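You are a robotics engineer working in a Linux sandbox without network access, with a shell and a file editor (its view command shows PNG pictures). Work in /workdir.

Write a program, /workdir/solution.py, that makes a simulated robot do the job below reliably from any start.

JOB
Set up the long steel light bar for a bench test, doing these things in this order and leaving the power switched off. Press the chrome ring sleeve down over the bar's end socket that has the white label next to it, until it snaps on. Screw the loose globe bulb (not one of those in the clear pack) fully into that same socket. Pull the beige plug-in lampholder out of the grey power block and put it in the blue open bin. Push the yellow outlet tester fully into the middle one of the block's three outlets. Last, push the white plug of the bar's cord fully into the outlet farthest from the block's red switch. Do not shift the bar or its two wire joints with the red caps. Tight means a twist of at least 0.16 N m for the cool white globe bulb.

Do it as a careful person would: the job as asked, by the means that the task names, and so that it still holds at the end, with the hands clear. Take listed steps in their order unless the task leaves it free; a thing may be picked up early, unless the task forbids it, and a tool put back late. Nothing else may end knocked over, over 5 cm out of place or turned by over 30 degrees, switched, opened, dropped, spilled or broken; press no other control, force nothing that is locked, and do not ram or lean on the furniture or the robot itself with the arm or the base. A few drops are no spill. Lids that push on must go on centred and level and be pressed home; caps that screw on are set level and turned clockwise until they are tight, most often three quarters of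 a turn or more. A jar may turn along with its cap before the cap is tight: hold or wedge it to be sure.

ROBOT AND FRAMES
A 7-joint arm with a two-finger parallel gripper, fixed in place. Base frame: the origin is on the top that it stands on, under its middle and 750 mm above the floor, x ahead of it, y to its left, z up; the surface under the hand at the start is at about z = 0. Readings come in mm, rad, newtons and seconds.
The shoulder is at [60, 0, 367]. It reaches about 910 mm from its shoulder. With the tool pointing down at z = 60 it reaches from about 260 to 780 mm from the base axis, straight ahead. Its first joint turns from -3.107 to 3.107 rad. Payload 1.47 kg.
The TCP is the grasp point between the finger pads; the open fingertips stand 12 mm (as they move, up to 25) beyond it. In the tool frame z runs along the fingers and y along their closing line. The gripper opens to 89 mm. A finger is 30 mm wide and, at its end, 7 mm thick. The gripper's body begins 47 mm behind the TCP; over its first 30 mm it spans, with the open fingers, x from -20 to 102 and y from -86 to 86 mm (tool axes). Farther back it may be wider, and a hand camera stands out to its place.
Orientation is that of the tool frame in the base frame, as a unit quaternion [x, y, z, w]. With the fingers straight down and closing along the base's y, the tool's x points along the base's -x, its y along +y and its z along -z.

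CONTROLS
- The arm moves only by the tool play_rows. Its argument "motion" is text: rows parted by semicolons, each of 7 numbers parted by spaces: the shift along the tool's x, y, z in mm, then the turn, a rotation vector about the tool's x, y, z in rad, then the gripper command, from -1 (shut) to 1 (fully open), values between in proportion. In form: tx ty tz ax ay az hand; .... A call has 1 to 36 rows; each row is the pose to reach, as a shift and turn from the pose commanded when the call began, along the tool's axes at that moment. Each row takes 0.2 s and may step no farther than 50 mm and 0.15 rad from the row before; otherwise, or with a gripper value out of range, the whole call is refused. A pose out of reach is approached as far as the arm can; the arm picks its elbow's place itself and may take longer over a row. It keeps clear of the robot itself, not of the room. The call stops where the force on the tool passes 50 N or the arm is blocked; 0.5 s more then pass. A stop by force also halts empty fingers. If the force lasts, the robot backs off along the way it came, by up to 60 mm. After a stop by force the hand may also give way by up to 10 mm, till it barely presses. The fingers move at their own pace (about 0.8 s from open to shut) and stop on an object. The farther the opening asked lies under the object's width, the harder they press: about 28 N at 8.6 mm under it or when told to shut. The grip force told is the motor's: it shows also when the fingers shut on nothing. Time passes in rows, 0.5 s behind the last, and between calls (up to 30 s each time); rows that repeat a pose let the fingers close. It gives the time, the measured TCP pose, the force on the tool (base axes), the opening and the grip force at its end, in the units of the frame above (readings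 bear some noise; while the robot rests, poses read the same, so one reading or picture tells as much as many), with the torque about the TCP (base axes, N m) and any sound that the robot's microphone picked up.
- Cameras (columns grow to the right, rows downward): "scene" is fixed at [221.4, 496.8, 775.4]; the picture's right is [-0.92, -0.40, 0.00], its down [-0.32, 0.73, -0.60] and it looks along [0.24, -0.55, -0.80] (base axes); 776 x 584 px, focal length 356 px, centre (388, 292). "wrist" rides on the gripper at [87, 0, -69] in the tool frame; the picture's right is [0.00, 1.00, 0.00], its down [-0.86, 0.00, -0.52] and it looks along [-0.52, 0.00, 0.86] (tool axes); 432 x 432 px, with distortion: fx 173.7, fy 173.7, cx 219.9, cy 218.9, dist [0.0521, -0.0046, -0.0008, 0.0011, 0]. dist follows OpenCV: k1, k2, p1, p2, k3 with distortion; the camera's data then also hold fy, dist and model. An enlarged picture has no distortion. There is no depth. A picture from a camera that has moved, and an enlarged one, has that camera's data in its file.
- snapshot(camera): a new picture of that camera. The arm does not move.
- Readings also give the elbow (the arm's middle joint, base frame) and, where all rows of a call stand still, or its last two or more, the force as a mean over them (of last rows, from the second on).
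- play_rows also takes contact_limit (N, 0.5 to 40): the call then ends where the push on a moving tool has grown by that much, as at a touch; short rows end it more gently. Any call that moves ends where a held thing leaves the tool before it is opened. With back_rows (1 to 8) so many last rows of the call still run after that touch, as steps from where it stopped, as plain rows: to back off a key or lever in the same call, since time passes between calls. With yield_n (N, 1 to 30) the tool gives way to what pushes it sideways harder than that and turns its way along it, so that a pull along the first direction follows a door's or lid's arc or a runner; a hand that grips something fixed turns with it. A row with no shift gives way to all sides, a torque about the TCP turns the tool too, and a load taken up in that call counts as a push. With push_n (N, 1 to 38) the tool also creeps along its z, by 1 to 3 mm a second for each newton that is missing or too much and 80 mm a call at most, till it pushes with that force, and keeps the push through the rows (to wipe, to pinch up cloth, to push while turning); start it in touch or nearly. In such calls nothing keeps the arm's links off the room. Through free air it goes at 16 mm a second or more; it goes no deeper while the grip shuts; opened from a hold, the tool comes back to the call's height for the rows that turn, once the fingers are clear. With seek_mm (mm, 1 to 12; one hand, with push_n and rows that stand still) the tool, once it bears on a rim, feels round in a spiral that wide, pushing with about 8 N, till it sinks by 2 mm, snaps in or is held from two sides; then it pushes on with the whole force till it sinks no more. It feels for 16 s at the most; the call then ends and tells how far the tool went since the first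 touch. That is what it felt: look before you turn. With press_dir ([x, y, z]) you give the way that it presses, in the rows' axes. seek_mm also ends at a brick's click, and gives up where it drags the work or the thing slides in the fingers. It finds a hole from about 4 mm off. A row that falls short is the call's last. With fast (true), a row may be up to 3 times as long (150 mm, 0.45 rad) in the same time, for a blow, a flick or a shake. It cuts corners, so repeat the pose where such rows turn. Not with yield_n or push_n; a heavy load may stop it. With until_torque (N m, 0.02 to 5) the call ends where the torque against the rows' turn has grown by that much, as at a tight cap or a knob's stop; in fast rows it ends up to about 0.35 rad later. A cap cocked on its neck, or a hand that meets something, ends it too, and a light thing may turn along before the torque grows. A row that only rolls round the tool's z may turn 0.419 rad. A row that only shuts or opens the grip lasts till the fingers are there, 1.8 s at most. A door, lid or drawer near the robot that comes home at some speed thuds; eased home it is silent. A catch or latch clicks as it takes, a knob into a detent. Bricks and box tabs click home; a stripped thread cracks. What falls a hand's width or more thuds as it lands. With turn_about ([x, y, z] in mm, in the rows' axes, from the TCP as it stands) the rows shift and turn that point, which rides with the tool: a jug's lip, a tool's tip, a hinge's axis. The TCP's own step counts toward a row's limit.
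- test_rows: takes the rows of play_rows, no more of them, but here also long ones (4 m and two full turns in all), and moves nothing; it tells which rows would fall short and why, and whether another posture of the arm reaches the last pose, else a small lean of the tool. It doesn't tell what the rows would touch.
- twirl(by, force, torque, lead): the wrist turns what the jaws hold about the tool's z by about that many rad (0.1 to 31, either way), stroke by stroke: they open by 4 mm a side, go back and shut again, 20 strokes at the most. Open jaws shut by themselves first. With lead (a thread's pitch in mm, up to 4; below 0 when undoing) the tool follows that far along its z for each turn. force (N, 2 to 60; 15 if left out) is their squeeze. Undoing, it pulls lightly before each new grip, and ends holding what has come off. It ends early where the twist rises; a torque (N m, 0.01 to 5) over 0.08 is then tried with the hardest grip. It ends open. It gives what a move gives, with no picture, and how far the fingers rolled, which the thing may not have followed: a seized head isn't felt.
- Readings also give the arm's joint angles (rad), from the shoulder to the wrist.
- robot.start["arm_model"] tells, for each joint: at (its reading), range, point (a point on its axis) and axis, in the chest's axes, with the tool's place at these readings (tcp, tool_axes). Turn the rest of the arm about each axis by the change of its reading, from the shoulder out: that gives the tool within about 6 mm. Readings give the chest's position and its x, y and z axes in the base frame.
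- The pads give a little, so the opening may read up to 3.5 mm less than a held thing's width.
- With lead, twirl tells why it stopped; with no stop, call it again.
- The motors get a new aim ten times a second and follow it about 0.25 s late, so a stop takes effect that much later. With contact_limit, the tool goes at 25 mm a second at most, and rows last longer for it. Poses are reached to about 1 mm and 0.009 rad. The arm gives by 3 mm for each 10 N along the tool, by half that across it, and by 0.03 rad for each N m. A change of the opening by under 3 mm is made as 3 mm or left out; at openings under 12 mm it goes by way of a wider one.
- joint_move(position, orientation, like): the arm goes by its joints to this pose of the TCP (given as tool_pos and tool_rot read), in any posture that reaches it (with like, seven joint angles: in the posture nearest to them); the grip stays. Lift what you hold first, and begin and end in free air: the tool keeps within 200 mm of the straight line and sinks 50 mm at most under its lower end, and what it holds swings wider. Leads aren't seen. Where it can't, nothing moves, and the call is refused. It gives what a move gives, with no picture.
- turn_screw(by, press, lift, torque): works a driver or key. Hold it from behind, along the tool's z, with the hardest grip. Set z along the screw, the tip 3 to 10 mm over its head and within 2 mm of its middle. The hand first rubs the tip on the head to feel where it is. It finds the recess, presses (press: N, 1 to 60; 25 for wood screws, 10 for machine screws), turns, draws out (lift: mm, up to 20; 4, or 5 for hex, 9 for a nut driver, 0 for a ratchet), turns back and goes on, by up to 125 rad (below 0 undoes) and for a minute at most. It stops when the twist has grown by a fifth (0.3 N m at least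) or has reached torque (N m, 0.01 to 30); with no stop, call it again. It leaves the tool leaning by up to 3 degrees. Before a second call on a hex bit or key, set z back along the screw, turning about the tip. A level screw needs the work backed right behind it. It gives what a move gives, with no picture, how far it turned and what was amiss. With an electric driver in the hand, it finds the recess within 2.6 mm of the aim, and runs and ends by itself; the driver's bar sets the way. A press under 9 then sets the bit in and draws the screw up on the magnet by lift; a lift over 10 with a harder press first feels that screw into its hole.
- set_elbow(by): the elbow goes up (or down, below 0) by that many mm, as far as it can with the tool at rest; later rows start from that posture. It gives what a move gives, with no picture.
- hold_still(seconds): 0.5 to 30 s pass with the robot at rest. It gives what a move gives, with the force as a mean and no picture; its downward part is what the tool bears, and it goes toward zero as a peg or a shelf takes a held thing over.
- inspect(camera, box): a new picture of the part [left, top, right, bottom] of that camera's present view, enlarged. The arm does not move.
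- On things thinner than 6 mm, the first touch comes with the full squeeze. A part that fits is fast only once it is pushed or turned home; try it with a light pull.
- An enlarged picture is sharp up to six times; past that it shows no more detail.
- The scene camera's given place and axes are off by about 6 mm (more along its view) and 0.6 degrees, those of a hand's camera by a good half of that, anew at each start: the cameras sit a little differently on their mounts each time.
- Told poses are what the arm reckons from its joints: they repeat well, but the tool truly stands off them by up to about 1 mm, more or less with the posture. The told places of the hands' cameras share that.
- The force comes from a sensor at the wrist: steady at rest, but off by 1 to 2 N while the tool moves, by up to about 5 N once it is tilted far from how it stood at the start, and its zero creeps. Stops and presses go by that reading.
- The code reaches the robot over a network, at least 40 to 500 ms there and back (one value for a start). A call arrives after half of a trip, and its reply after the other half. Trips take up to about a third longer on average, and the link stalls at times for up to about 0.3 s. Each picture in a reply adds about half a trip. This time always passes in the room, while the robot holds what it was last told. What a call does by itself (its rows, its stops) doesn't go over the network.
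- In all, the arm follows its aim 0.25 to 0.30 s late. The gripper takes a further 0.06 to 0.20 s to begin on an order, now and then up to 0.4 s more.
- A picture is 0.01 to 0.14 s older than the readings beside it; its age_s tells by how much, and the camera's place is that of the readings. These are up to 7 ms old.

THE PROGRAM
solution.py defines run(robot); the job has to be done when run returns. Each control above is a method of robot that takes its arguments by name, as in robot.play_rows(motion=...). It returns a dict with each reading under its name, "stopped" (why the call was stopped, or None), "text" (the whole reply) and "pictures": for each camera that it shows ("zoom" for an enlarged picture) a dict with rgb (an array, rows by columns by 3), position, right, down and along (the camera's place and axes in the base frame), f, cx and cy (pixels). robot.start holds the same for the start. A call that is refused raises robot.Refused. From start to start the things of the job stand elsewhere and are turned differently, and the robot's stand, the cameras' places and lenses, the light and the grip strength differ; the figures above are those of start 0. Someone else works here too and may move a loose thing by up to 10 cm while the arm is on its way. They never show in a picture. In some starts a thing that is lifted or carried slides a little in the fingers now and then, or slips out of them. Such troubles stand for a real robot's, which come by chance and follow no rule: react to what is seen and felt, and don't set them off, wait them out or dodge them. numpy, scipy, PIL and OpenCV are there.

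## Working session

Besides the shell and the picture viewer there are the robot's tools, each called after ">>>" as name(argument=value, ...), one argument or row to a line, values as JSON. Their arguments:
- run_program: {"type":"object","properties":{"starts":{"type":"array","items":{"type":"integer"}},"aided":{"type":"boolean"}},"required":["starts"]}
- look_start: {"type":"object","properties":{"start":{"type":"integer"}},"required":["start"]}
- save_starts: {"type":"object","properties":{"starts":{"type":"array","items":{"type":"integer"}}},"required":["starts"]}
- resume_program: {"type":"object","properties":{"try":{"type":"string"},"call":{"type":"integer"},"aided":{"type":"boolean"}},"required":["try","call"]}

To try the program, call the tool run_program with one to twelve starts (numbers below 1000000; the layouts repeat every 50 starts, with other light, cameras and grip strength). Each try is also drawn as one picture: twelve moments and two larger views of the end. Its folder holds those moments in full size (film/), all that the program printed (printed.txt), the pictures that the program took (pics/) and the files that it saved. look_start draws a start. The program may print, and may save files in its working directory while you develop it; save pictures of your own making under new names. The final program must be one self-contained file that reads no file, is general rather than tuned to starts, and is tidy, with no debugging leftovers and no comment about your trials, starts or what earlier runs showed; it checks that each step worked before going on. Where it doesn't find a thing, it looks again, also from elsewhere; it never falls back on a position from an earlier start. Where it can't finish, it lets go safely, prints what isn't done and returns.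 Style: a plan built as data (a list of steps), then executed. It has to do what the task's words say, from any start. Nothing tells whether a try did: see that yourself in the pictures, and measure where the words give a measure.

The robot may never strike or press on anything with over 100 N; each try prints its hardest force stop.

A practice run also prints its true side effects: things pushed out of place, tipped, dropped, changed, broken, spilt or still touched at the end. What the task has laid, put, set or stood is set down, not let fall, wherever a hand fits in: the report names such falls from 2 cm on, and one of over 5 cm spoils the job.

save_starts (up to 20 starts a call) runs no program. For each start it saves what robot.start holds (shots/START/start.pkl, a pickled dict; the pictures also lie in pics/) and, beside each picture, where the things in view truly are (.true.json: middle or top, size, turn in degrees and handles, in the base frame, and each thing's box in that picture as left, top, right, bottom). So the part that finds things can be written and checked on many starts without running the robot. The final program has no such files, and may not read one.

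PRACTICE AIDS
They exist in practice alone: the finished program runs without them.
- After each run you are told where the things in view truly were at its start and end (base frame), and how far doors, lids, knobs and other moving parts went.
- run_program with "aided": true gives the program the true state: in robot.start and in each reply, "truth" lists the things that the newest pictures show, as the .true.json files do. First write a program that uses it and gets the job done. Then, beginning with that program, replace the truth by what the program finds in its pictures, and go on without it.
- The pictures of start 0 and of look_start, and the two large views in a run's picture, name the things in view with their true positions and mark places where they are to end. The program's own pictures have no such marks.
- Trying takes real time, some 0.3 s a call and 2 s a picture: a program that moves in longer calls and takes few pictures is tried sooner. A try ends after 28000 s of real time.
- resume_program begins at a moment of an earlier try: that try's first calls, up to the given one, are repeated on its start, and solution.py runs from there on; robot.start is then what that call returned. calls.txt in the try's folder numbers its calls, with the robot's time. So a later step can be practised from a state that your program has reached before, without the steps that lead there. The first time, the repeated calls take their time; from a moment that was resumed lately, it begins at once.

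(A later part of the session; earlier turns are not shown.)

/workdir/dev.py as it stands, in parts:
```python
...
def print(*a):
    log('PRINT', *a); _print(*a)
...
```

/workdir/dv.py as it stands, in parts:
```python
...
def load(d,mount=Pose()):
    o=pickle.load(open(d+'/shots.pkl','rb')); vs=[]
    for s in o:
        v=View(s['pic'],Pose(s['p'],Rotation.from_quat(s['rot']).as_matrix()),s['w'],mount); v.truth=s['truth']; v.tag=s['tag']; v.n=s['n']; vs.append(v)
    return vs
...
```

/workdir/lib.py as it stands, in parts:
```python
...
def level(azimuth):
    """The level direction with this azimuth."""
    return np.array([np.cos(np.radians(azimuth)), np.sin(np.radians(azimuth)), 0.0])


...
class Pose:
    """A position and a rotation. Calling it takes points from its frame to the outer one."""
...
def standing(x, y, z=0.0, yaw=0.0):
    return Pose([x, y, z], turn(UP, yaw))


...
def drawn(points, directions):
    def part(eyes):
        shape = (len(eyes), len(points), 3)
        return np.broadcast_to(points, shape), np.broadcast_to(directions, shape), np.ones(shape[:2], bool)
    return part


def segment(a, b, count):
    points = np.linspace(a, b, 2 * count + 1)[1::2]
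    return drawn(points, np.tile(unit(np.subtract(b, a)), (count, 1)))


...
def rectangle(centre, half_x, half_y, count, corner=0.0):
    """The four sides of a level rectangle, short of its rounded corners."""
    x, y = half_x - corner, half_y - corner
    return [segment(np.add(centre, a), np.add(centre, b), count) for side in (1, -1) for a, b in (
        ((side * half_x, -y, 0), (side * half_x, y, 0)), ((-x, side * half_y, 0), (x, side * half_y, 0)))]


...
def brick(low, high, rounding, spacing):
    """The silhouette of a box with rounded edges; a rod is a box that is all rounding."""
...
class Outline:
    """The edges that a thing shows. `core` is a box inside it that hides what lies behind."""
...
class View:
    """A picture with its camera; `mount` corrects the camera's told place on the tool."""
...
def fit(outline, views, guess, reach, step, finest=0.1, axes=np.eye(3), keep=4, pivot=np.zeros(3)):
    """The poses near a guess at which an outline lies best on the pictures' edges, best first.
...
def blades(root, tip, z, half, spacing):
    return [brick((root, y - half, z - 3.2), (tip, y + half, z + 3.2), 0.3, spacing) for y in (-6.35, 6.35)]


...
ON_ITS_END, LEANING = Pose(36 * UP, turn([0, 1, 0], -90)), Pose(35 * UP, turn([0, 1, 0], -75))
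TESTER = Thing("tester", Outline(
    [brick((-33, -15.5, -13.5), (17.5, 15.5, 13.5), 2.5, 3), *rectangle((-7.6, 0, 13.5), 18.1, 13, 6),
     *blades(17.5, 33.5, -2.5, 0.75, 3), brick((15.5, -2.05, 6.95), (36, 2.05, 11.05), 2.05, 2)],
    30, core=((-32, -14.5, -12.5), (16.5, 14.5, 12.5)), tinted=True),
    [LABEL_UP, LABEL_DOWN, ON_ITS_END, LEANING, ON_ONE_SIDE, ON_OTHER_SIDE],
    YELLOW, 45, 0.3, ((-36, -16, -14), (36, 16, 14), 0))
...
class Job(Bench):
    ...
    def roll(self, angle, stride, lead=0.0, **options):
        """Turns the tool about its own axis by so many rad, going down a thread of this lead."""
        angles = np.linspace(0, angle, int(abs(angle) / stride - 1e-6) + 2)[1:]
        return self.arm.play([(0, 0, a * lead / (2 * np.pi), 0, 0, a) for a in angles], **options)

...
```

>>> run_program(
  starts=[7,2,3,10,16,9,13,33],
  aided=true,
)

```text
start 7: the program ran to its end; ended at 889 s after 609 calls; force stops 0; side effects: none; picture: runs/066_start7/film.png
truly, at the start (base frame, mm): fourth lampholder middle [279.0, 153.0, 17.0], turned to 0.0 degrees (shut -2.0, open 2.0); plug-in lampholder middle [240.0, -345.0, 53.0], turned -90.0 degrees; parts bin top [463.0, -437.0, 4.0], turned 163.0 degrees; outlet tester middle [328.0, -141.0, 14.0], turned -107.0 degrees; middle bench outlet middle [240.0, -295.0, 31.0], turned -90.0 degrees; extension cord plug middle [71.0, 270.0, 8.0], turned -91.0 degrees; left bench outlet middle [240.0, -245.0, 31.0], turned -90.0 degrees; battery cap middle [324.0, -227.0, 10.0], turned 99.0 degrees; voltage pen middle [335.0, -300.0, 9.0], turned 99.0 degrees; test button middle [250.0, -384.0, 42.0], slid to -0.0 (shut 0.0, open 3.0); reset button middle [230.0, -384.0, 42.0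], slid to -0.0 (shut 0.0, open 3.0); parts dish middle [590.0, -255.0, 21.0], turned -90.0 degrees; parts bin middle [463.0, -437.0, 38.0], turned 163.0 degrees; cool white globe bulb middle [440.0, 0.0, 50.0], turned -90.0 degrees; power block switch middle [240.0, -442.0, 44.0], turned to -12.0 degrees (shut -12.0, open 12.0); cross screwdriver middle [345.0, -525.0, 15.0], turned -84.0 degrees
truly, at the end (base frame, mm): fourth lampholder middle [280.0, 154.0, 17.0], turned to -0.2 degrees (shut -2.0, open 2.0); plug-in lampholder middle [464.0, -439.0, 33.0], turned -46.0 degrees; outlet tester middle [237.0, -295.0, 60.0], turned -90.0 degrees; middle bench outlet middle [240.0, -295.0, 31.0], turned -90.0 degrees; extension cord plug middle [80.0, 247.0, 8.0], turned -84.0 degrees; left bench outlet middle [240.0, -245.0, 31.0], turned -90.0 degrees; white wire splice middle [171.0, 335.0, 7.0], turned -151.0 degrees; wire nut middle [166.0, 344.0, 7.0], turned -151.0 degrees; neutral cord tail middle [180.0, 285.0, 3.0]; split cord end middle [188.0, 238.0, 2.0], turned -90.0 degrees; live cord tail middle [197.0, 301.0, 3.0]; extension cord middle [171.0, 191.0, 5.0]; wire nut middle [178.0, 368.0, 7.0], turned -127.0 degrees; black wire splice middle [187.0, 362.0, 7.0], turned -127.0 degrees; white lead middle [243.0, 316.0, 30.0]; black lead middle [251.0, 312.0, 34.0]
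truly, parts that move: fourth lampholder turns from -2 (shut) to 2 (open) degrees: 0 at the start, -0.2 to 0 on the way, -0.2 at the end; test button slides from 0 (shut) to 3 (open) mm: -0 at the start, -0 to -0 on the way, -0 at the end; reset button slides from 0 (shut) to 3 (open) mm: -0 at the start, -0 to -0 on the way, -0 at the end; power block switch turns from -12 (shut) to 12 (open) degrees: -12 at the start, -12 to -12 on the way, -12 at the end; dimmer knob turns from -135 (shut) to 135 (open) degrees: 135 at the start, 135 to 135 on the way, 135 at the end; third lampholder turns from -2 (shut) to 2 (open) degrees: 0 at the start, 0 to 0 on the way, -0 at the end; desk lamp shade turns from 0 (shut) to 30 (open) degrees: -0 at the start, -0 to -0 on the way, -0 at the end; voltage pen button slides from 0 (shut) to 2 (open) mm: -0 at the start, -0 to -0 on the way, -0 at the end
While trying to press the sleeve onto the labelled socket: the sleeve did not snap on.
Looking again: the fingers did not shut on the plug.
Looking again: the fingers did not shut on the plug.
Looking again: the fingers did not shut on the plug.
Looking again: the fingers met something on the way to the plug.
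While trying to bring the plug across the bar: the plug could not be taken.
Looking again: the fingers did not shut on the plug.
Looking again: the fingers did not shut on the plug.
Looking again: the fingers did not shut on the plug.
Looking again: the fingers met something on the way to the plug.
While trying to bring the plug across the bar: the plug could not be taken.
Looking again: the fingers met something on the way to the plug.
Looking again: the fingers met something on the way to the plug.
Looking again: the fingers met something on the way to the plug.
Looking again: the fingers met something on the way to the plug.
While trying to bring the plug across the bar: the plug could not be taken.
Looking again: the fingers met something on the way to the plug.
Looking again: the fingers did not shut on the plug.
Looking again: the fingers met something on the way to the plug.
Looking again: the fingers met something on the way to the plug.
While trying to bring the plug across the bar: the plug could not be taken.
Looking again: the fingers did not shut on the plug.
Looking again: the fingers met something on the way to the plug.
Looking again: the fingers met something on the way to the plug.
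Looking again: the fingers did not shut on the plug.
While trying to bring the plug across the bar: the plug could not be taken.
Not done: bring the plug across the bar; pay out slack cord; draw the cord halfway; pay out more cord; push the plug into the outlet farthest from the switch; take the hand away

start 2: the program ran to its end; ended at 1256 s after 820 calls; force stops 0; side effects: none; picture: runs/066_start2/film.png
truly, at the start (base frame, mm): fourth lampholder middle [279.0, 603.0, 17.0], turned to 0.0 degrees (shut -2.0, open 2.0); plug-in lampholder middle [240.0, 105.0, 53.0], turned -90.0 degrees; parts bin top [423.0, 158.0, 4.0], turned 178.0 degrees; outlet tester middle [329.0, 309.0, 14.0], turned -107.0 degrees; middle bench outlet middle [240.0, 155.0, 31.0], turned -90.0 degrees; extension cord plug middle [71.0, 720.0, 8.0], turned -91.0 degrees; left bench outlet middle [240.0, 205.0, 31.0], turned -90.0 degrees; battery cap middle [325.0, 223.0, 10.0], turned 99.0 degrees; voltage pen middle [335.0, 150.0, 9.0], turned 99.0 degrees; reset button middle [230.0, 66.0, 42.0], slid to -0.0 (shut 0.0, open 3.0); parts bin middle [423.0, 158.0, 38.0], turned 178.0 degrees; cool white globe bulb middle [440.0, 450.0, 50.0], turned -90.0 degrees; power block switch middle [240.0, 8.0, 44.0], turned to -12.0 degrees (shut -12.0, open 12.0)
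truly, at the end (base frame, mm): fourth lampholder middle [281.0, 605.0, 17.0], turned to -0.2 degrees (shut -2.0, open 2.0); plug-in lampholder middle [410.0, 170.0, 22.0], turned -111.0 degrees; parts bin top [423.0, 158.0, 4.0], turned 178.0 degrees; outlet tester middle [237.0, 155.0, 59.0], turned -90.0 degrees; middle bench outlet middle [240.0, 155.0, 31.0], turned -90.0 degrees; extension cord plug middle [407.0, 696.0, 8.0], turned 9.0 degrees; left bench outlet middle [240.0, 205.0, 31.0], turned -90.0 degrees; split cord end middle [193.0, 692.0, 2.0], turned -91.0 degrees; extension cord middle [199.0, 638.0, 5.0]; neutral cord tail middle [186.0, 739.0, 3.0]; white wire splice middle [176.0, 789.0, 7.0], turned -152.0 degrees; wire nut middle [171.0, 798.0, 7.0], turned -152.0 degrees; live cord tail middle [202.0, 754.0, 3.0]; wire nut middle [180.0, 821.0, 7.0], turned -125.0 degrees; black wire splice middle [189.0, 815.0, 7.0], turned -125.0 degrees; white lead middle [246.0, 769.0, 31.0]
truly, parts that move: fourth lampholder turns from -2 (shut) to 2 (open) degrees: 0 at the start, -0.2 to 0 on the way, -0.2 at the end; reset button slides from 0 (shut) to 3 (open) mm: -0 at the start, -0 to -0 on the way, -0 at the end; power block switch turns from -12 (shut) to 12 (open) degrees: -12 at the start, -12 to -12 on the way, -12 at the end; dimmer knob turns from -135 (shut) to 135 (open) degrees: 135 at the start, 135 to 135 on the way, 135 at the end; test button slides from 0 (shut) to 3 (open) mm: -0 at the start, -0 to -0 on the way, -0 at the end; glass cleaner trigger turns from 0 (shut) to 20 (open) degrees: -0 at the start, -0 to -0 on the way, -0 at the end; voltage pen button slides from 0 (shut) to 2 (open) mm: -0 at the start, -0 to -0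 on the way, -0 at the end; third lampholder turns from -2 (shut) to 2 (open) degrees: 0 at the start, 0 to 0 on the way, 0 at the end
While trying to push the tester into the middle outlet: the tester could not be taken in the right hold.
While trying to pay out slack cord: there is no way to reach it.
While trying to pay out slack cord: there is no way to reach it.
While trying to pay out slack cord: there is no way to reach it.
Not done: pay out slack cord; draw the cord halfway; pay out more cord; push the plug into the outlet farthest from the switch; take the hand away

start 3: the program ran to its end; ended at 691 s after 444 calls; force stops 0; side effects: none; picture: runs/066_start3/film.png
truly, at the start (base frame, mm): fourth lampholder middle [279.0, 203.0, 17.0], turned to 0.0 degrees (shut -2.0, open 2.0); plug-in lampholder middle [240.0, -295.0, 53.0], turned -90.0 degrees; parts bin top [472.0, -422.0, 4.0], turned 176.0 degrees; outlet tester middle [328.0, -91.0, 14.0], turned -107.0 degrees; middle bench outlet middle [240.0, -245.0, 31.0], turned -90.0 degrees; extension cord plug middle [71.0, 320.0, 8.0], turned -91.0 degrees; left bench outlet middle [240.0, -195.0, 31.0], turned -90.0 degrees; test button middle [250.0, -334.0, 42.0], slid to -0.0 (shut 0.0, open 3.0); power block switch middle [240.0, -392.0, 44.0], turned to -12.0 degrees (shut -12.0, open 12.0); reset button middle [230.0, -334.0, 42.0], slid to -0.0 (shut 0.0, open 3.0); dimmer knob middle [240.0, -463.0, 47.0], turned to 135.0 degrees (shut -135.0, open 135.0); parts bin middle [472.0, -422.0, 38.0], turned 176.0 degrees; voltage pen middle [335.0, -250.0, 9.0], turned 99.0 degrees; cross screwdriver middle [345.0, -475.0, 15.0], turned -84.0 degrees; battery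 cap middle [324.0, -177.0, 10.0], turned 99.0 degrees; pliers middle [183.0, -499.0, 8.0], turned 88.0 degrees
truly, at the end (base frame, mm): fourth lampholder middle [279.0, 205.0, 17.0], turned to -0.2 degrees (shut -2.0, open 2.0); plug-in lampholder middle [472.0, -420.0, 33.0], turned -32.0 degrees; parts bin top [472.0, -422.0, 4.0], turned 176.0 degrees; outlet tester middle [236.0, -245.0, 59.0], turned -90.0 degrees; middle bench outlet middle [240.0, -245.0, 31.0], turned -90.0 degrees; extension cord plug middle [468.0, 95.0, 8.0], turned -2.0 degrees; left bench outlet middle [240.0, -195.0, 31.0], turned -90.0 degrees; extension cord middle [176.0, 298.0, 5.0]; neutral cord tail middle [187.0, 339.0, 3.0]; wire nut middle [171.0, 399.0, 7.0], turned -151.0 degrees; white wire splice middle [176.0, 389.0, 7.0], turned -151.0 degrees; split cord end middle [194.0, 292.0, 2.0], turned -97.0 degrees; live cord tail middle [202.0, 354.0, 3.0]; wire nut middle [179.0, 421.0, 7.0], turned -126.0 degrees; black wire splice middle [188.0, 415.0, 7.0], turned -126.0 degrees; white lead middle [246.0, 368.0, 31.0]
truly, parts that move: fourth lampholder turns from -2 (shut) to 2 (open) degrees: 0 at the start, -0.2 to 0 on the way, -0.2 at the end; test button slides from 0 (shut) to 3 (open) mm: -0 at the start, -0 to -0 on the way, -0 at the end; power block switch turns from -12 (shut) to 12 (open) degrees: -12 at the start, -12 to -12 on the way, -12 at the end; reset button slides from 0 (shut) to 3 (open) mm: -0 at the start, -0 to -0 on the way, -0 at the end; dimmer knob turns from -135 (shut) to 135 (open) degrees: 135 at the start, 135 to 135 on the way, 135 at the end; third lampholder turns from -2 (shut) to 2 (open) degrees: 0 at the start, 0 to 0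 on the way, 0 at the end; glass cleaner trigger turns from 0 (shut) to 20 (open) degrees: -0 at the start, -0 to -0 on the way, -0 at the end; voltage pen button slides from 0 (shut) to 2 (open) mm: -0 at the start, -0 to -0 on the way, -0 at the end
While trying to push the tester into the middle outlet: the tester slipped out of the fingers.
While trying to pay out more cord: there is no way to reach it.
While trying to pay out more cord: there is no way to reach it.
While trying to pay out more cord: there is no way to reach it.
Not done: pay out more cord; push the plug into the outlet farthest from the switch; take the hand away

start 10: the program ran to its end; ended at 3976 s after 2231 calls; force stops 0; side effects: none; picture: runs/066_start10/film.png
truly, at the start (base frame, mm): fourth lampholder middle [279.0, 253.0, 17.0], turned to 0.0 degrees (shut -2.0, open 2.0); plug-in lampholder middle [240.0, -245.0, 53.0], turned -90.0 degrees; outlet tester middle [328.0, -41.0, 14.0], turned -107.0 degrees; middle bench outlet middle [240.0, -195.0, 31.0], turned -90.0 degrees; extension cord plug middle [71.0, 370.0, 8.0], turned -91.0 degrees; left bench outlet middle [240.0, -145.0, 31.0], turned -90.0 degrees; desk lamp shade middle [382.0, 606.0, 403.0], turned to -0.0 degrees (shut 0.0, open 30.0); packed mirror middle [623.0, 407.0, 280.0], turned -90.0 degrees; black lead middle [251.0, 412.0, 34.0]; white lead middle [244.0, 416.0, 30.0]; third lampholder middle [264.0, 397.0, 17.0], turned to 0.0 degrees (shut -2.0, open 2.0); chrome socket sleeve middle [448.0, 327.0, 11.0], turned -90.0 degrees; mounting crossbar middle [375.0, 259.0, 1.0], turned -111.0 degrees; vanity light bar middle [257.0, 469.0, 10.0], turned -84.0 degrees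; split cord end middle [188.0, 338.0, 2.0], turned -90.0 degrees; live cord tail middle [197.0, 401.0, 3.0]
truly, at the end (base frame, mm): plug-in lampholder middle [471.0, -359.0, 33.0], turned -19.0 degrees; parts bin top [472.0, -365.0, 4.0], turned 12.0 degrees; outlet tester middle [237.0, -195.0, 60.0], turned -90.0 degrees; middle bench outlet middle [240.0, -195.0, 31.0], turned -90.0 degrees; extension cord plug middle [239.0, -145.0, 49.0], turned -91.0 degrees; left bench outlet middle [240.0, -145.0, 31.0], turned -90.0 degrees; battery cap middle [325.0, -127.0, 10.0], turned 99.0 degrees; voltage pen middle [335.0, -200.0, 9.0], turned 99.0 degrees; cool white globe bulb middle [279.0, 256.0, 66.0], turned -84.0 degrees; insulation offcut middle [606.0, -138.0, 16.0], turned 108.0 degrees; parts dish middle [590.0, -155.0, 21.0], turned -90.0 degrees; chrome socket sleeve middle [279.0, 256.0, 33.0], turned -84.0 degrees; insulation offcut middle [602.0, -165.0, 16.0], turned 108.0 degrees; mounting crossbar middle [375.0, 259.0, 1.0], turned -111.0 degrees; test button middle [250.0, -284.0, 42.0], slid to -0.0 (shut 0.0, open 3.0); reset button middle [230.0, -284.0, 42.0], slid to -0.0 (shut 0.0, open 3.0)
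truly, parts that move: fourth lampholder turns from -2 (shut) to 2 (open) degrees: 0 at the start, -0.2 to 0 on the way, -0.2 at the end; desk lamp shade turns from 0 (shut) to 30 (open) degrees: -0 at the start, -0 to -0 on the way, -0 at the end; third lampholder turns from -2 (shut) to 2 (open) degrees: 0 at the start, 0 to 0 on the way, 0 at the end; test button slides from 0 (shut) to 3 (open) mm: -0 at the start, -0 to -0 on the way, -0 at the end; power block switch turns from -12 (shut) to 12 (open) degrees: -12 at the start, -12 to -12 on the way, -12 at the end; dimmer knob turns from -135 (shut) to 135 (open) degrees: 135 at the start, 135 to 135 on the way, 135 at the end; reset button slides from 0 (shut) to 3 (open) mm: -0 at the start, -0 to -0 on the way, -0 at the end; glass cleaner trigger turns from 0 (shut) to 20 (open) degrees: -0 at the start, -0 to -0 on the way, -0 at the end
While trying to push the tester into the middle outlet: the tester could not be taken in the right hold.
While trying to push the tester into the middle outlet: the tester could not be taken in the right hold.
While trying to push the tester into the middle outlet: the tester could not be taken in the right hold.
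While trying to push the tester into the middle outlet: the tester could not be taken in the right hold.
While trying to push the tester into the middle outlet: the tester could not be taken in the right hold.
The job is done.

start 16: the program ran to its end; ended at 5236 s after 2662 calls; force stops 0; side effects: none; picture: runs/066_start16/film.png
truly, at the start (base frame, mm): fourth lampholder middle [229.0, 203.0, 17.0], turned to 0.0 degrees (shut -2.0, open 2.0); plug-in lampholder middle [190.0, -295.0, 53.0], turned -90.0 degrees; parts bin top [422.0, -457.0, 4.0], turned -179.0 degrees; outlet tester middle [278.0, -91.0, 14.0], turned -107.0 degrees; middle bench outlet middle [190.0, -245.0, 31.0], turned -90.0 degrees; extension cord plug middle [21.0, 320.0, 8.0], turned -91.0 degrees; left bench outlet middle [190.0, -195.0, 31.0], turned -90.0 degrees; parts dish middle [540.0, -205.0, 21.0], turned -90.0 degrees; cool white globe bulb middle [390.0, 50.0, 50.0], turned -90.0 degrees; battery cap middle [274.0, -177.0, 10.0], turned 99.0 degrees; voltage pen button middle [288.0, -264.0, 20.0], slid to -0.0 (shut 0.0, open 2.0); voltage pen middle [285.0, -250.0, 9.0], turned 99.0 degrees; parts bin middle [422.0, -457.0, 38.0], turned -179.0 degrees; power block switch middle [190.0, -392.0, 44.0], turned to -12.0 degrees (shut -12.0, open 12.0)
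truly, at the end (base frame, mm): plug-in lampholder middle [424.0, -459.0, 33.0], turned -29.0 degrees; parts bin top [422.0, -457.0, 4.0], turned -179.0 degrees; outlet tester middle [380.0, -15.0, 36.0], turned 0.0 degrees; middle bench outlet middle [190.0, -245.0, 31.0], turned -90.0 degrees; extension cord plug middle [21.0, 320.0, 8.0], turned -91.0 degrees; left bench outlet middle [190.0, -195.0, 31.0], turned -90.0 degrees; mounting crossbar middle [325.0, 209.0, 1.0], turned -111.0 degrees; cool white globe bulb middle [229.0, 205.0, 66.0], turned -81.0 degrees; chrome socket sleeve middle [229.0, 205.0, 33.0], turned -90.0 degrees; battery cap middle [274.0, -177.0, 10.0], turned 99.0 degrees; parts dish middle [540.0, -205.0, 21.0], turned -90.0 degrees; voltage pen middle [285.0, -250.0, 9.0], turned 99.0 degrees; extension cord middle [119.0, 252.0, 5.0]; third lampholder middle [214.0, 349.0, 17.0], turned to -0.0 degrees (shut -2.0, open 2.0); split cord end middle [138.0, 288.0, 2.0], turned -90.0 degrees; packed mirror middle [573.0, 357.0, 280.0], turned -90.0 degrees
truly, parts that move: fourth lampholder turns from -2 (shut) to 2 (open) degrees: 0 at the start, -0.2 to 0 on the way, -0.2 at the end; voltage pen button slides from 0 (shut) to 2 (open) mm: -0 at the start, -0 to -0 on the way, -0 at the end; power block switch turns from -12 (shut) to 12 (open) degrees: -12 at the start, -12 to -12 on the way, -12 at the end; dimmer knob turns from -135 (shut) to 135 (open) degrees: 135 at the start, 135 to 135 on the way, 135 at the end; test button slides from 0 (shut) to 3 (open) mm: -0 at the start, -0 to -0 on the way, -0 at the end; reset button slides from 0 (shut) to 3 (open) mm: -0 at the start, -0 to -0 on the way, -0 at the end; third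 lampholder turns from -2 (shut) to 2 (open) degrees: 0 at the start, 0 to 0 on the way, -0 at the end; desk lamp shade turns from 0 (shut) to 30 (open) degrees: -0 at the start, -0 to -0 on the way, -0 at the end
Looking again: the tester is no longer where it was.
While trying to push the tester into the middle outlet: the tester could not be taken in the right hold.
While trying to push the tester into the middle outlet: the tester could not be taken in the right hold.
While trying to push the tester into the middle outlet: the tester could not be taken in the right hold.
While trying to push the tester into the middle outlet: the tester could not be taken in the right hold.
While trying to push the tester into the middle outlet: the tester could not be taken in the right hold.
While trying to push the tester into the middle outlet: the tester could not be taken in the right hold.
While trying to push the tester into the middle outlet: the tester could not be taken in the right hold.
While trying to push the tester into the middle outlet: the tester could not be taken in the right hold.
Not done: push the tester into the middle outlet; bring the plug across the bar; pay out slack cord; draw the cord halfway; pay out more cord; push the plug into the outlet farthest from the switch; take the hand away

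start 9: the program ran to its end; ended at 587 s after 374 calls; force stops 0; side effects: none; picture: runs/066_start9/film.png
truly, at the start (base frame, mm): fourth lampholder middle [229.0, 253.0, 17.0], turned to 0.0 degrees (shut -2.0, open 2.0); plug-in lampholder middle [190.0, -245.0, 53.0], turned -90.0 degrees; parts bin top [410.0, -342.0, 4.0], turned -166.0 degrees; outlet tester middle [278.0, -41.0, 14.0], turned -107.0 degrees; middle bench outlet middle [190.0, -195.0, 31.0], turned -90.0 degrees; extension cord plug middle [21.0, 370.0, 8.0], turned -91.0 degrees; left bench outlet middle [190.0, -145.0, 31.0], turned -90.0 degrees; cool white globe bulb middle [390.0, 100.0, 50.0], turned -90.0 degrees; packed mirror middle [573.0, 407.0, 280.0], turned -90.0 degrees; mounting crossbar middle [325.0, 259.0, 1.0], turned -111.0 degrees; chrome socket sleeve middle [398.0, 327.0, 11.0], turned -90.0 degrees
truly, at the end (base frame, mm): fourth lampholder middle [230.0, 255.0, 17.0], turned to -0.2 degrees (shut -2.0, open 2.0); plug-in lampholder middle [414.0, -348.0, 33.0], turned -16.0 degrees; parts bin top [410.0, -342.0, 4.0], turned -166.0 degrees; outlet tester middle [186.0, -195.0, 59.0], turned -90.0 degrees; middle bench outlet middle [190.0, -195.0, 31.0], turned -90.0 degrees; extension cord plug middle [421.0, 147.0, 8.0], turned -4.0 degrees; left bench outlet middle [190.0, -145.0, 31.0], turned -90.0 degrees; extension cord middle [122.0, 286.0, 5.0]; split cord end middle [139.0, 343.0, 2.0], turned -105.0 degrees; neutral cord tail middle [137.0, 391.0, 3.0]; white wire splice middle [126.0, 441.0, 7.0], turned -150.0 degrees; wire nut middle [120.0, 450.0, 7.0], turned -150.0 degrees; live cord tail middle [153.0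, 403.0, 3.0]; wire nut middle [129.0, 469.0, 7.0], turned -122.0 degrees; black wire splice middle [138.0, 463.0, 7.0], turned -122.0 degrees; white lead middle [196.0, 420.0, 31.0]
truly, parts that move: fourth lampholder turns from -2 (shut) to 2 (open) degrees: 0 at the start, -0.2 to 0 on the way, -0.2 at the end; third lampholder turns from -2 (shut) to 2 (open) degrees: 0 at the start, 0 to 0 on the way, 0 at the end; desk lamp shade turns from 0 (shut) to 30 (open) degrees: -0 at the start, -0 to -0 on the way, -0 at the end; test button slides from 0 (shut) to 3 (open) mm: -0 at the start, -0 to -0 on the way, -0 at the end; power block switch turns from -12 (shut) to 12 (open) degrees: -12 at the start, -12 to -12 on the way, -12 at the end; dimmer knob turns from -135 (shut) to 135 (open) degrees: 135 at the start, 135 to 135 on the way, 135 at the end; reset button slides from 0 (shut) to 3 (open) mm: -0 at the start, -0 to -0 on the way, -0 at the end; voltage pen button slides from 0 (shut) to 2 (open) mm: -0 at the start, -0 to -0 on the way, -0 at the end
While trying to pay out more cord: there is no way to reach it.
While trying to pay out more cord: there is no way to reach it.
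While trying to pay out more cord: there is no way to reach it.
Not done: pay out more cord; push the plug into the outlet farthest from the switch; take the hand away

start 13: the program ran to its end; ended at 665 s after 386 calls; force stops 1, the hardest at 50 N; side effects: none; picture: runs/066_start13/film.png
truly, at the start (base frame, mm): fourth lampholder middle [279.0, 203.0, 17.0], turned to 0.0 degrees (shut -2.0, open 2.0); plug-in lampholder middle [240.0, -295.0, 53.0], turned -90.0 degrees; parts bin top [466.0, -541.0, 4.0], turned -175.0 degrees; outlet tester middle [328.0, -91.0, 14.0], turned -107.0 degrees; middle bench outlet middle [240.0, -245.0, 31.0], turned -90.0 degrees; extension cord plug middle [71.0, 320.0, 8.0], turned -91.0 degrees; left bench outlet middle [240.0, -195.0, 31.0], turned -90.0 degrees; voltage pen middle [335.0, -250.0, 9.0], turned 99.0 degrees; test button middle [250.0, -334.0, 42.0], slid to -0.0 (shut 0.0, open 3.0); battery cap middle [324.0, -177.0, 10.0], turned 99.0 degrees; reset button middle [230.0, -334.0, 42.0], slid to -0.0 (shut 0.0, open 3.0); power block switch middle [240.0, -392.0, 44.0], turned to -12.0 degrees (shut -12.0, open 12.0); dimmer knob middle [240.0, -463.0, 47.0], turned to 135.0 degrees (shut -135.0, open 135.0); cross screwdriver middle [345.0, -475.0, 15.0], turned -84.0 degrees; parts dish middle [590.0, -205.0, 21.0], turned -90.0 degrees; cool white globe bulb middle [440.0, 50.0, 50.0], turned -90.0 degrees
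truly, at the end (base frame, mm): fourth lampholder middle [281.0, 203.0, 17.0], turned to -0.1 degrees (shut -2.0, open 2.0); plug-in lampholder middle [470.0, -545.0, 33.0], turned -23.0 degrees; parts bin top [466.0, -541.0, 4.0], turned -175.0 degrees; outlet tester middle [421.0, 55.0, 35.0], turned 30.0 degrees; middle bench outlet middle [240.0, -245.0, 31.0], turned -90.0 degrees; extension cord plug middle [71.0, 320.0, 8.0], turned -91.0 degrees; left bench outlet middle [240.0, -195.0, 31.0], turned -90.0 degrees; battery cap middle [324.0, -177.0, 10.0], turned 99.0 degrees; mounting crossbar middle [375.0, 209.0, 1.0], turned -111.0 degrees; cool white globe bulb middle [281.0, 203.0, 66.0], turned -80.0 degrees; parts dish middle [590.0, -205.0, 21.0], turned -90.0 degrees; chrome socket sleeve middle [281.0, 203.0, 33.0], turned -90.0 degrees; voltage pen middle [335.0, -250.0, 9.0], turned 99.0 degrees; extension cord middle [169.0, 252.0, 5.0]; third lampholder middle [265.0, 348.0, 17.0], turned to -0.0 degrees (shut -2.0, open 2.0); black lead middle [251.0, 362.0, 34.0]
truly, parts that move: fourth lampholder turns from -2 (shut) to 2 (open) degrees: 0 at the start, -0.1 to 0 on the way, -0.1 at the end; test button slides from 0 (shut) to 3 (open) mm: -0 at the start, -0 to -0 on the way, -0 at the end; reset button slides from 0 (shut) to 3 (open) mm: -0 at the start, -0 to -0 on the way, -0 at the end; power block switch turns from -12 (shut) to 12 (open) degrees: -12 at the start, -12 to -12 on the way, -12 at the end; dimmer knob turns from -135 (shut) to 135 (open) degrees: 135 at the start, 135 to 135 on the way, 135 at the end; third lampholder turns from -2 (shut) to 2 (open) degrees: 0 at the start, 0 to 0 on the way, -0 at the end; desk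 lamp shade turns from 0 (shut) to 30 (open) degrees: -0 at the start, -0 to -0 on the way, -0 at the end; voltage pen button slides from 0 (shut) to 2 (open) mm: -0 at the start, -0 to -0 on the way, -0 at the end
While trying to push the tester into the middle outlet: there is no way to reach it.
While trying to push the tester into the middle outlet: there is no way to reach it.
While trying to push the tester into the middle outlet: there is no way to reach it.
While trying to push the tester into the middle outlet: there is no way to reach it.
While trying to push the tester into the middle outlet: there is no way to reach it.
While trying to push the tester into the middle outlet: there is no way to reach it.
While trying to push the tester into the middle outlet: there is no way to reach it.
While trying to push the tester into the middle outlet: there is no way to reach it.
Not done: push the tester into the middle outlet; bring the plug across the bar; pay out slack cord; draw the cord halfway; pay out more cord; push the plug into the outlet farthest from the switch; take the hand away

start 33: the program ran to its end; ended at 1035 s after 573 calls; force stops 0; side effects: none; picture: runs/066_start33/film.png
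truly, at the start (base frame, mm): fourth lampholder middle [279.0, 203.0, 17.0], turned to 0.0 degrees (shut -2.0, open 2.0); plug-in lampholder middle [240.0, -295.0, 53.0], turned -90.0 degrees; parts bin top [440.0, -145.0, 4.0], turned 175.0 degrees; outlet tester middle [328.0, -91.0, 14.0], turned -107.0 degrees; middle bench outlet middle [240.0, -245.0, 31.0], turned -90.0 degrees; extension cord plug middle [71.0, 320.0, 8.0], turned -91.0 degrees; left bench outlet middle [240.0, -195.0, 31.0], turned -90.0 degrees; parts bin middle [440.0, -145.0, 38.0], turned 175.0 degrees; voltage pen button middle [338.0, -264.0, 20.0], slid to -0.0 (shut 0.0, open 2.0); parts dish middle [590.0, -205.0, 21.0], turned -90.0 degrees; voltage pen middle [335.0, -250.0, 9.0], turned 99.0 degrees; battery cap middle [324.0, -177.0, 10.0], turned 99.0 degrees; power block switch middle [240.0, -392.0, 44.0], turned to -12.0 degrees (shut -12.0, open 12.0); cross screwdriver middle [345.0, -475.0, 15.0], turned -84.0 degrees; cardboard bulb tray middle [605.0, -465.0, 14.0], turned -90.0 degrees; dimmer knob middle [240.0, -463.0, 47.0], turned to 135.0 degrees (shut -135.0, open 135.0)
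truly, at the end (base frame, mm): fourth lampholder middle [280.0, 204.0, 17.0], turned to -0.2 degrees (shut -2.0, open 2.0); plug-in lampholder middle [440.0, -148.0, 33.0], turned -34.0 degrees; parts bin top [440.0, -145.0, 4.0], turned 175.0 degrees; outlet tester middle [236.0, -245.0, 59.0], turned -90.0 degrees; middle bench outlet middle [240.0, -245.0, 31.0], turned -90.0 degrees; extension cord plug middle [489.0, 129.0, 8.0], turned 0.0 degrees; left bench outlet middle [240.0, -195.0, 31.0], turned -90.0 degrees; extension cord middle [169.0, 277.0, 5.0]; neutral cord tail middle [183.0, 335.0, 3.0]; wire nut middle [170.0, 394.0, 7.0], turned -151.0 degrees; white wire splice middle [175.0, 385.0, 7.0], turned -151.0 degrees; split cord end middle [190.0, 288.0, 2.0], turned -92.0 degrees; live cord tail middle [198.0, 350.0, 3.0]; wire nut middle [178.0, 418.0, 7.0], turned -126.0 degrees; black wire splice middle [186.0, 411.0, 7.0], turned -126.0 degrees; white lead middle [245.0, 366.0, 31.0]
truly, parts that move: fourth lampholder turns from -2 (shut) to 2 (open) degrees: 0 at the start, -0.2 to 0 on the way, -0.2 at the end; voltage pen button slides from 0 (shut) to 2 (open) mm: -0 at the start, -0 to -0 on the way, -0 at the end; power block switch turns from -12 (shut) to 12 (open) degrees: -12 at the start, -12 to -12 on the way, -12 at the end; dimmer knob turns from -135 (shut) to 135 (open) degrees: 135 at the start, 135 to 135 on the way, 135 at the end; test button slides from 0 (shut) to 3 (open) mm: -0 at the start, -0 to -0 on the way, -0 at the end; reset button slides from 0 (shut) to 3 (open) mm: -0 at the start, -0 to -0 on the way, -0 at the end; third lampholder turns from -2 (shut) to 2 (open) degrees: 0 at the start, 0 to 0 on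 the way, -0 at the end; desk lamp shade turns from 0 (shut) to 30 (open) degrees: -0 at the start, -0 to -0 on the way, -0 at the end
While trying to push the tester into the middle outlet: the tester slipped out of the fingers.
While trying to push the tester into the middle outlet: the tester did not find the slots.
While clearing up: the tester slipped out of the fingers.
While trying to pay out more cord: there is no way to reach it.
While trying to pay out more cord: there is no way to reach it.
While trying to pay out more cord: there is no way to reach it.
Not done: pay out more cord; push the plug into the outlet farthest from the switch; take the hand away
```

```bash
cd /workdir && for s in 16 13; do echo == $s; awk '/STEP 7 /,/STEP 8 /' runs/066_start$s/log.txt | grep -E "SEE|grip|PRINT" | grep -vE "track|look_at" | sed -E 's/ F \[.*w / w /' | sed -n 1,22p | cut -c1-190; done
```

```text
== 16
   SEE TESTER 0.78 [276.3 -89.6  13.5] yaw 163 up [0.0, 0.0, 1.0] TRUE [([278.0, -91.0, 14.0], -107.0, 90)]
#151 play_ plug_in>make_ready>pick>grip t304 [306.6 -98.7 142.2] w 51.9 q [-0.44, -0.1, 0.07, 2.74, -0.02, 0.76, -0.06] 
   SEE TESTER 0.81 [276.  -90.   13.5] yaw 163 up [0.0, 0.0, 1.0] TRUE [([278.0, -91.0, 14.0], -107.0, 90)]
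   SEE TESTER 0.81 [276.3 -90.1  13.5] yaw 163 up [0.0, 0.0, 1.0] TRUE [([278.0, -91.0, 14.0], -107.0, 90)]
#157 play_ plug_in>make_ready>pick>grip t312 [293.8 -95.8  34.1] w 31.9 q [-0.36, 0.32, -0.02, 2.75, -0.04, 0.33, -0.04] 
#167 play_ plug_in>make_ready>lay>lay>set_down>let_go>grip t333 [370.3  36.3  34.1] w 52.8 q [-0.2, 0.39, 0.31, 2.66, 1.07, 0.16, 0.59] 
   SEE TESTER 0.67 [370.3  54.8  13.5] yaw 90 up [0.0, 0.0, 1.0] TRUE [([371.0, 54.0, 14.0], 180.0, 90)]
#176 play_ plug_in>make_ready>pick>grip t352 [371.2 101.2 115.1] w 52.8 q [0.81, 0.52, -0.06, 2.22, -0.66, 1.27, 2.82] 
   SEE TESTER 0.75 [370.2  53.7  13.5] yaw 90 up [0.0, 0.0, 1.0] TRUE [([371.0, 54.0, 14.0], 180.0, 90)]
   SEE TESTER 0.71 [370.2  53.9  13.5] yaw 90 up [0.0, 0.0, 1.0] TRUE [([371.0, 54.0, 14.0], 180.0, 90)]
#181 play_ plug_in>make_ready>pick>grip t360 [370.4  59.2  27.8] w 31.9 q [0.75, 0.74, -0.1, 2.23, -0.78, 1.06, 2.94] 
#191 play_ plug_in>make_ready>lay>lay>set_down>let_go>grip t381 [370.8  40.   41.6] w 52.8 q [-0.16, 0.41, 0.04, 2.58, 1.22, 0.6, 0.27] 
   SEE TESTER 0.60 [370.4  54.5  36. ] yaw -90 up [1.0, 0.0, 0.0] TRUE [([371.0, 54.0, 36.0], -180.0, 180)]
#201 play_ plug_in>make_ready>pick>grip t402 [370.3  -9.7 120.3] w 52.8 q [-0.6, 0.39, 0.05, 2.44, 0.87, 1.16, -2.85] 
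   SEE TESTER 0.56 [370.5  55.4  36. ] yaw -90 up [1.0, 0.0, 0.0] TRUE [([371.0, 54.0, 36.0], -180.0, 180)]
   SEE TESTER 0.58 [370.5  55.8  36. ] yaw -90 up [1.0, 0.0, 0.0] TRUE [([371.0, 54.0, 36.0], -180.0, 180)]
#207 play_ plug_in>make_ready>pick>grip t411 [370.   33.9  33.4] w 31.9 q [-0.56, 0.67, 0.14, 2.4, 1.05, 0.96, -3.01] 
#217 play_ plug_in>make_ready>lay>lay>set_down>let_go>grip t433 [380.1 -18.   34.5] w 52.8 q [0.25, 0.45, -0.07, 2.54, -1.14, 0.59, -0.29] 
   SEE TESTER 0.67 [379.8 -14.1  13.5] yaw 90 up [0.0, 0.0, 1.0] TRUE [([381.0, -15.0, 14.0], -180.0, 90)]
#227 play_ plug_in>make_ready>pick>grip t454 [380.6  32.8 116.1] w 52.8 q [0.65, 0.45, -0.06, 2.36, -0.81, 1.19, 2.82] 
   SEE TESTER 0.76 [379.8 -15.2  13.5] yaw 90 up [0.0, 0.0, 1.0] TRUE [([381.0, -15.0, 14.0], -180.0, 90)]
   SEE TESTER 0.72 [379.9 -15.2  13.5] yaw 90 up [0.0, 0.0, 1.0] TRUE [([381.0, -15.0, 14.0], -180.0, 90)]
== 13
   SEE TESTER 0.72 [328.7 -90.9  13.5] yaw 163 up [0.0, 0.0, 1.0] TRUE [([328.0, -91.0, 14.0], -107.0, 90)]
#157 play_ plug_in>make_ready>pick>grip t266 [340.4 -94.1 145. ] w 51.9 q [-0.33, -0.18, 0.0, 2.87, 0.0, 0.46, -0.04] 
   SEE TESTER 0.78 [328.6 -90.7  13.5] yaw 163 up [0.0, 0.0, 1.0] TRUE [([328.0, -91.0, 14.0], -107.0, 90)]
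   SEE TESTER 0.80 [328.5 -90.5  13.5] yaw 163 up [0.0, 0.0, 1.0] TRUE [([328.0, -91.0, 14.0], -107.0, 90)]
#163 play_ plug_in>make_ready>pick>grip t273 [339.7 -93.6  35.7] w 32.0 q [-0.32, 0.34, 0.0, 2.82, 0.0, -0.02, -0.04] 
#168 play_ plug_in>make_ready>lay>lay>set_down>let_go>grip t286 [415.1  65.1  39.1] w 52.6 q [0.14, 0.4, 0.02, 2.61, -0.08, 0.13, -1.85] 
   SEE TESTER 0.72 [422.6  54.4  13.5] yaw -60 up [0.0, 0.0, 1.0] TRUE [([420.0, 55.0, 14.0], 30.0, 90)]
#178 play_ plug_in>make_ready>pick>grip t305 [445.8  14.6 116.3] w 52.6 q [-0.36, 0.68, 0.05, 1.91, 0.57, 1.42, -2.76] 
   SEE TESTER 0.74 [422.4  54.8  13.5] yaw -60 up [0.0, 0.0, 1.0] TRUE [([420.0, 55.0, 14.0], 30.0, 90)]
   SEE TESTER 0.73 [422.3  54.9  13.5] yaw -60 up [0.0, 0.0, 1.0] TRUE [([420.0, 55.0, 14.0], 30.0, 90)]
#184 play_ plug_in>make_ready>pick>grip t313 [424.6  51.   28.5] w 32.0 q [-0.33, 0.85, 0.1, 1.95, 0.62, 1.21, -2.83] 
#192 play_ plug_in>make_ready>lay>lay>set_down>let_go>grip t330 [430.4  -0.7  42.8] w 52.6 q [0.3, 0.5, -0.08, 2.39, -0.98, 0.64, -0.43] 
   SEE TESTER 0.54 [431.7 -28.1  35. ] yaw -90 up [0.97, 0.0, 0.26] TRUE [([430.0, -27.0, 35.0], 0.0, 165)]
#205 play_ plug_in>make_ready>pick>grip t352 [432.  -87.5 119.4] w 52.6 q [-0.7, 0.58, 0.06, 2.09, 0.74, 1.29, -2.74] 
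   SEE TESTER 0.43 [432.5 -27.2  35. ] yaw -88 up [0.97, 0.0, 0.26] TRUE [([430.0, -27.0, 35.0], 0.0, 165)]
   SEE TESTER 0.56 [432.  -26.9  35. ] yaw -90 up [0.97, 0.0, 0.26] TRUE [([430.0, -27.0, 35.0], 0.0, 165)]
#211 play_ plug_in>make_ready>pick>grip t361 [431.2 -44.6  32.2] w 32.0 q [-0.66, 0.78, 0.12, 2.1, 0.83, 1.09, -2.84] 
PRINT While trying to push the tester into the middle outlet: there is no way to reach it.
#217 play_ recover>lay>lay>set_down>let_go>grip t373 [429.2  39.6  36.9] w 52.6 q [-0.34, 0.84, 0.08, 1.94, 0.62, 1.24, -2.83] 
   SEE TESTER 0.44 [420.7  54.7  35. ] yaw -60 up [0.97, 0.0, 0.26] TRUE [([420.0, 56.0, 35.0], 30.0, 165)]
#229 play_ plug_in>make_ready>pick>grip t395 [450.8   2.7 119.7] w 52.6 q [-0.39, 0.69, 0.06, 1.88, 0.56, 1.44, -2.75] 
   SEE TESTER 0.46 [421.7  56.   35. ] yaw -59 up [0.97, 0.0, 0.26] TRUE [([420.0, 56.0, 35.0], 30.0, 165)]
```

```bash
cd /workdir && grep -B1 "up \[1.0, 0.0, 0.0\]" runs/066_start16/log.txt | grep pic | sed -n 1,6p; grep -B1 "up \[1.0, 0.0, 0.0\]" runs/066_start10/log.txt | sed -n 1,10p | cut -c1-150;
```

```text
#196 pic 35 plug_in>make_ready>find>examine>zoom
#202 pic 36 plug_in>make_ready>pick>track>zoom
#204 pic 37 plug_in>make_ready>pick>track>zoom
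#247 pic 41 plug_in>make_ready>find>examine>zoom
#253 pic 42 plug_in>make_ready>pick>track>zoom
#255 pic 43 plug_in>make_ready>pick>track>zoom
#26 pic 10 find_loose_things>find>wide
   SEE TESTER 0.46 [342.4 -46.   36. ] yaw 72 up [1.0, 0.0, 0.0] TRUE [([328.0, -41.0, 14.0], -107.0, 90)]
--
#208 pic 35 plug_in>make_ready>find>examine>zoom
   SEE TESTER 0.47 [418.5 105.7  36. ] yaw -91 up [1.0, 0.0, 0.0] TRUE [([419.0, 106.0, 36.0], 180.0, 180)]
--
#214 pic 36 plug_in>make_ready>pick>track>zoom
   SEE TESTER 0.57 [418.5 107.2  36. ] yaw -90 up [1.0, 0.0, 0.0] TRUE [([419.0, 106.0, 36.0], 180.0, 180)]
--
#216 pic 37 plug_in>make_ready>pick>track>zoom
```

```bash
cd /workdir && python sp.py 066_start16 35,36,37,41 4 300 && cp v/s.png v/a.png && python sp.py 066_start10 35,36,37,41 4 300 && python -c "
import cv2,numpy as np
cv2.imwrite('v/s.png',np.vstack([cv2.imread('v/a.png'),cv2.imread('v/s.png')]))"
```

```text
(no output)
```

View /workdir/v/s.png

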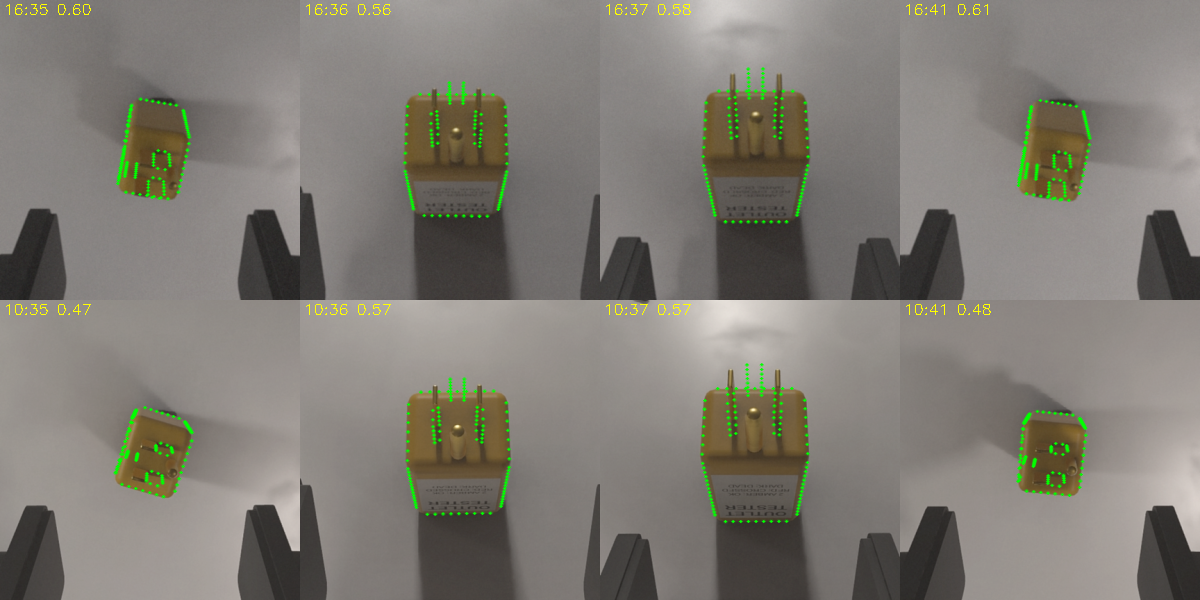

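```bash
cd /workdir && cat > t12.py <<'EOF'
import pickle,glob,sys
from lib import *
np.set_printoptions(precision=2,suppress=True,linewidth=200)
def view(s): return View(s['pic'],Pose(s['p'],Rotation.from_quat(s['rot']).as_matrix()),s['w'],Pose(*s['mount']))
DET=Outline([*rectangle((-7.6, 0, 13.5), 18.1, 13, 4),*blades(17.5, 33.5, -2.5, 0.75, 3), brick((15.5, -2.05, 6.95), (36, 2.05, 11.05), 2.05, 2),
   drawn(np.array([(35,0,9)+2.05*np.roll(level(a),1) for a in range(0,360,45)]),np.array([np.roll(level(a+90),1) for a in range(0,360,45)])),
   *(segment((33.5,y+d,-5.7),(33.5,y+d,.7),3) for y in (-6.35,6.35) for d in (-.75,.75))],30,core=TESTER.outline.core)
seen=set()
for d in sorted(glob.glob('runs/05[89]*')+glob.glob('runs/06*')):
    try: S=pickle.load(open(d+'/shots.pkl','rb'))
    except Exception: continue
    n=0
    for i,s in enumerate(S):
        if not s['fits'] or s['fits'][0][0]!='TESTER' or 'examine' not in s['tag'] or s['fits'][0][3]<.3: continue
        t=[t for t in s['truth'] or [] if t['name']=='outlet tester']
        if not t or t[0]['tilt']<150: continue
        t=t[0]; key=(d,round(t['yaw']/10),t['centre'][1]//20)
        if key in seen or n>2: continue
        seen.add(key); n+=1
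        v=view(s); rest=ON_ITS_END if t['tilt']>172 else LEANING
        out=[]
        for k in 0,180,90,270:
            g=standing(*t['centre'][:2],0,t['yaw']-90+k+180)@rest
            m=fit(TESTER.outline,[v],g,(4,4,0,0,0,6),1.5)[0]
            out.append('%.2f/%.2f'%(m.score,fit(DET,[v],m.pose,(1,1,0,0,0,0),1)[0].score))
        print(d[5:],i,t['tilt'],*out)
EOF
python t12.py
```

```text
058_start1 35 180 0.38/0.25 0.45/0.29 0.27/0.27 0.33/0.22
058_start2 32 180 0.39/0.10 0.42/0.33 0.23/0.10 0.21/0.12
058_start3 35 165 0.45/0.15 0.21/0.11 0.22/0.02 0.19/0.15
058_start3 38 165 0.47/0.26 0.15/0.21 0.24/0.10 0.28/0.12
058_start4 32 180 0.38/0.22 0.46/0.21 0.19/0.16 0.19/0.10
058_start5 39 180 0.39/0.10 0.47/0.23 0.23/0.07 0.20/0.09
058_start6 39 180 0.31/0.06 0.43/0.20 0.24/0.20 0.23/0.15
058_start7 49 180 0.35/0.23 0.46/0.26 0.23/0.15 0.30/0.20
058_start8 46 180 0.35/0.09 0.52/0.22 0.22/0.01 0.25/0.09
058_start8 60 165 0.31/0.30 0.64/0.43 0.20/0.17 0.19/0.20
058_start8 80 180 0.39/0.21 0.44/0.17 0.25/0.04 0.18/0.01
066_start10 35 180 0.48/0.26 0.46/0.30 0.28/0.01 0.30/0.06
066_start10 41 180 0.49/0.21 0.46/0.24 0.23/0.16 0.26/0.19
066_start10 47 180 0.50/0.26 0.46/0.26 0.21/0.18 0.23/0.18
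066_start13 35 165 0.16/0.04 0.54/0.38 0.17/0.17 0.38/0.22
066_start13 38 165 0.09/0.02 0.45/0.38 0.19/0.10 0.21/0.09
066_start16 35 180 0.61/0.35 0.59/0.36 0.25/0.16 0.22/0.16
066_start16 72 180 0.61/0.35 0.59/0.38 0.23/0.15 0.26/0.18
066_start2 32 180 0.46/0.19 0.49/0.28 0.31/0.16 0.33/0.11
066_start2 89 180 0.37/0.11 0.39/0.13 0.23/0.06 0.25/0.07
066_start33 38 180 0.48/0.21 0.45/0.28 0.24/0.10 0.24/0.16
066_start33 41 180 0.55/0.23 0.58/0.40 0.24/0.19 0.23/0.07
066_start33 44 180 0.57/0.30 0.58/0.37 0.29/0.11 0.23/0.16
066_start7 40 180 0.58/0.29 0.60/0.41 0.22/0.22 0.24/0.15
066_start9 35 180 0.55/0.24 0.57/0.37 0.28/0.02 0.26/0.12
```

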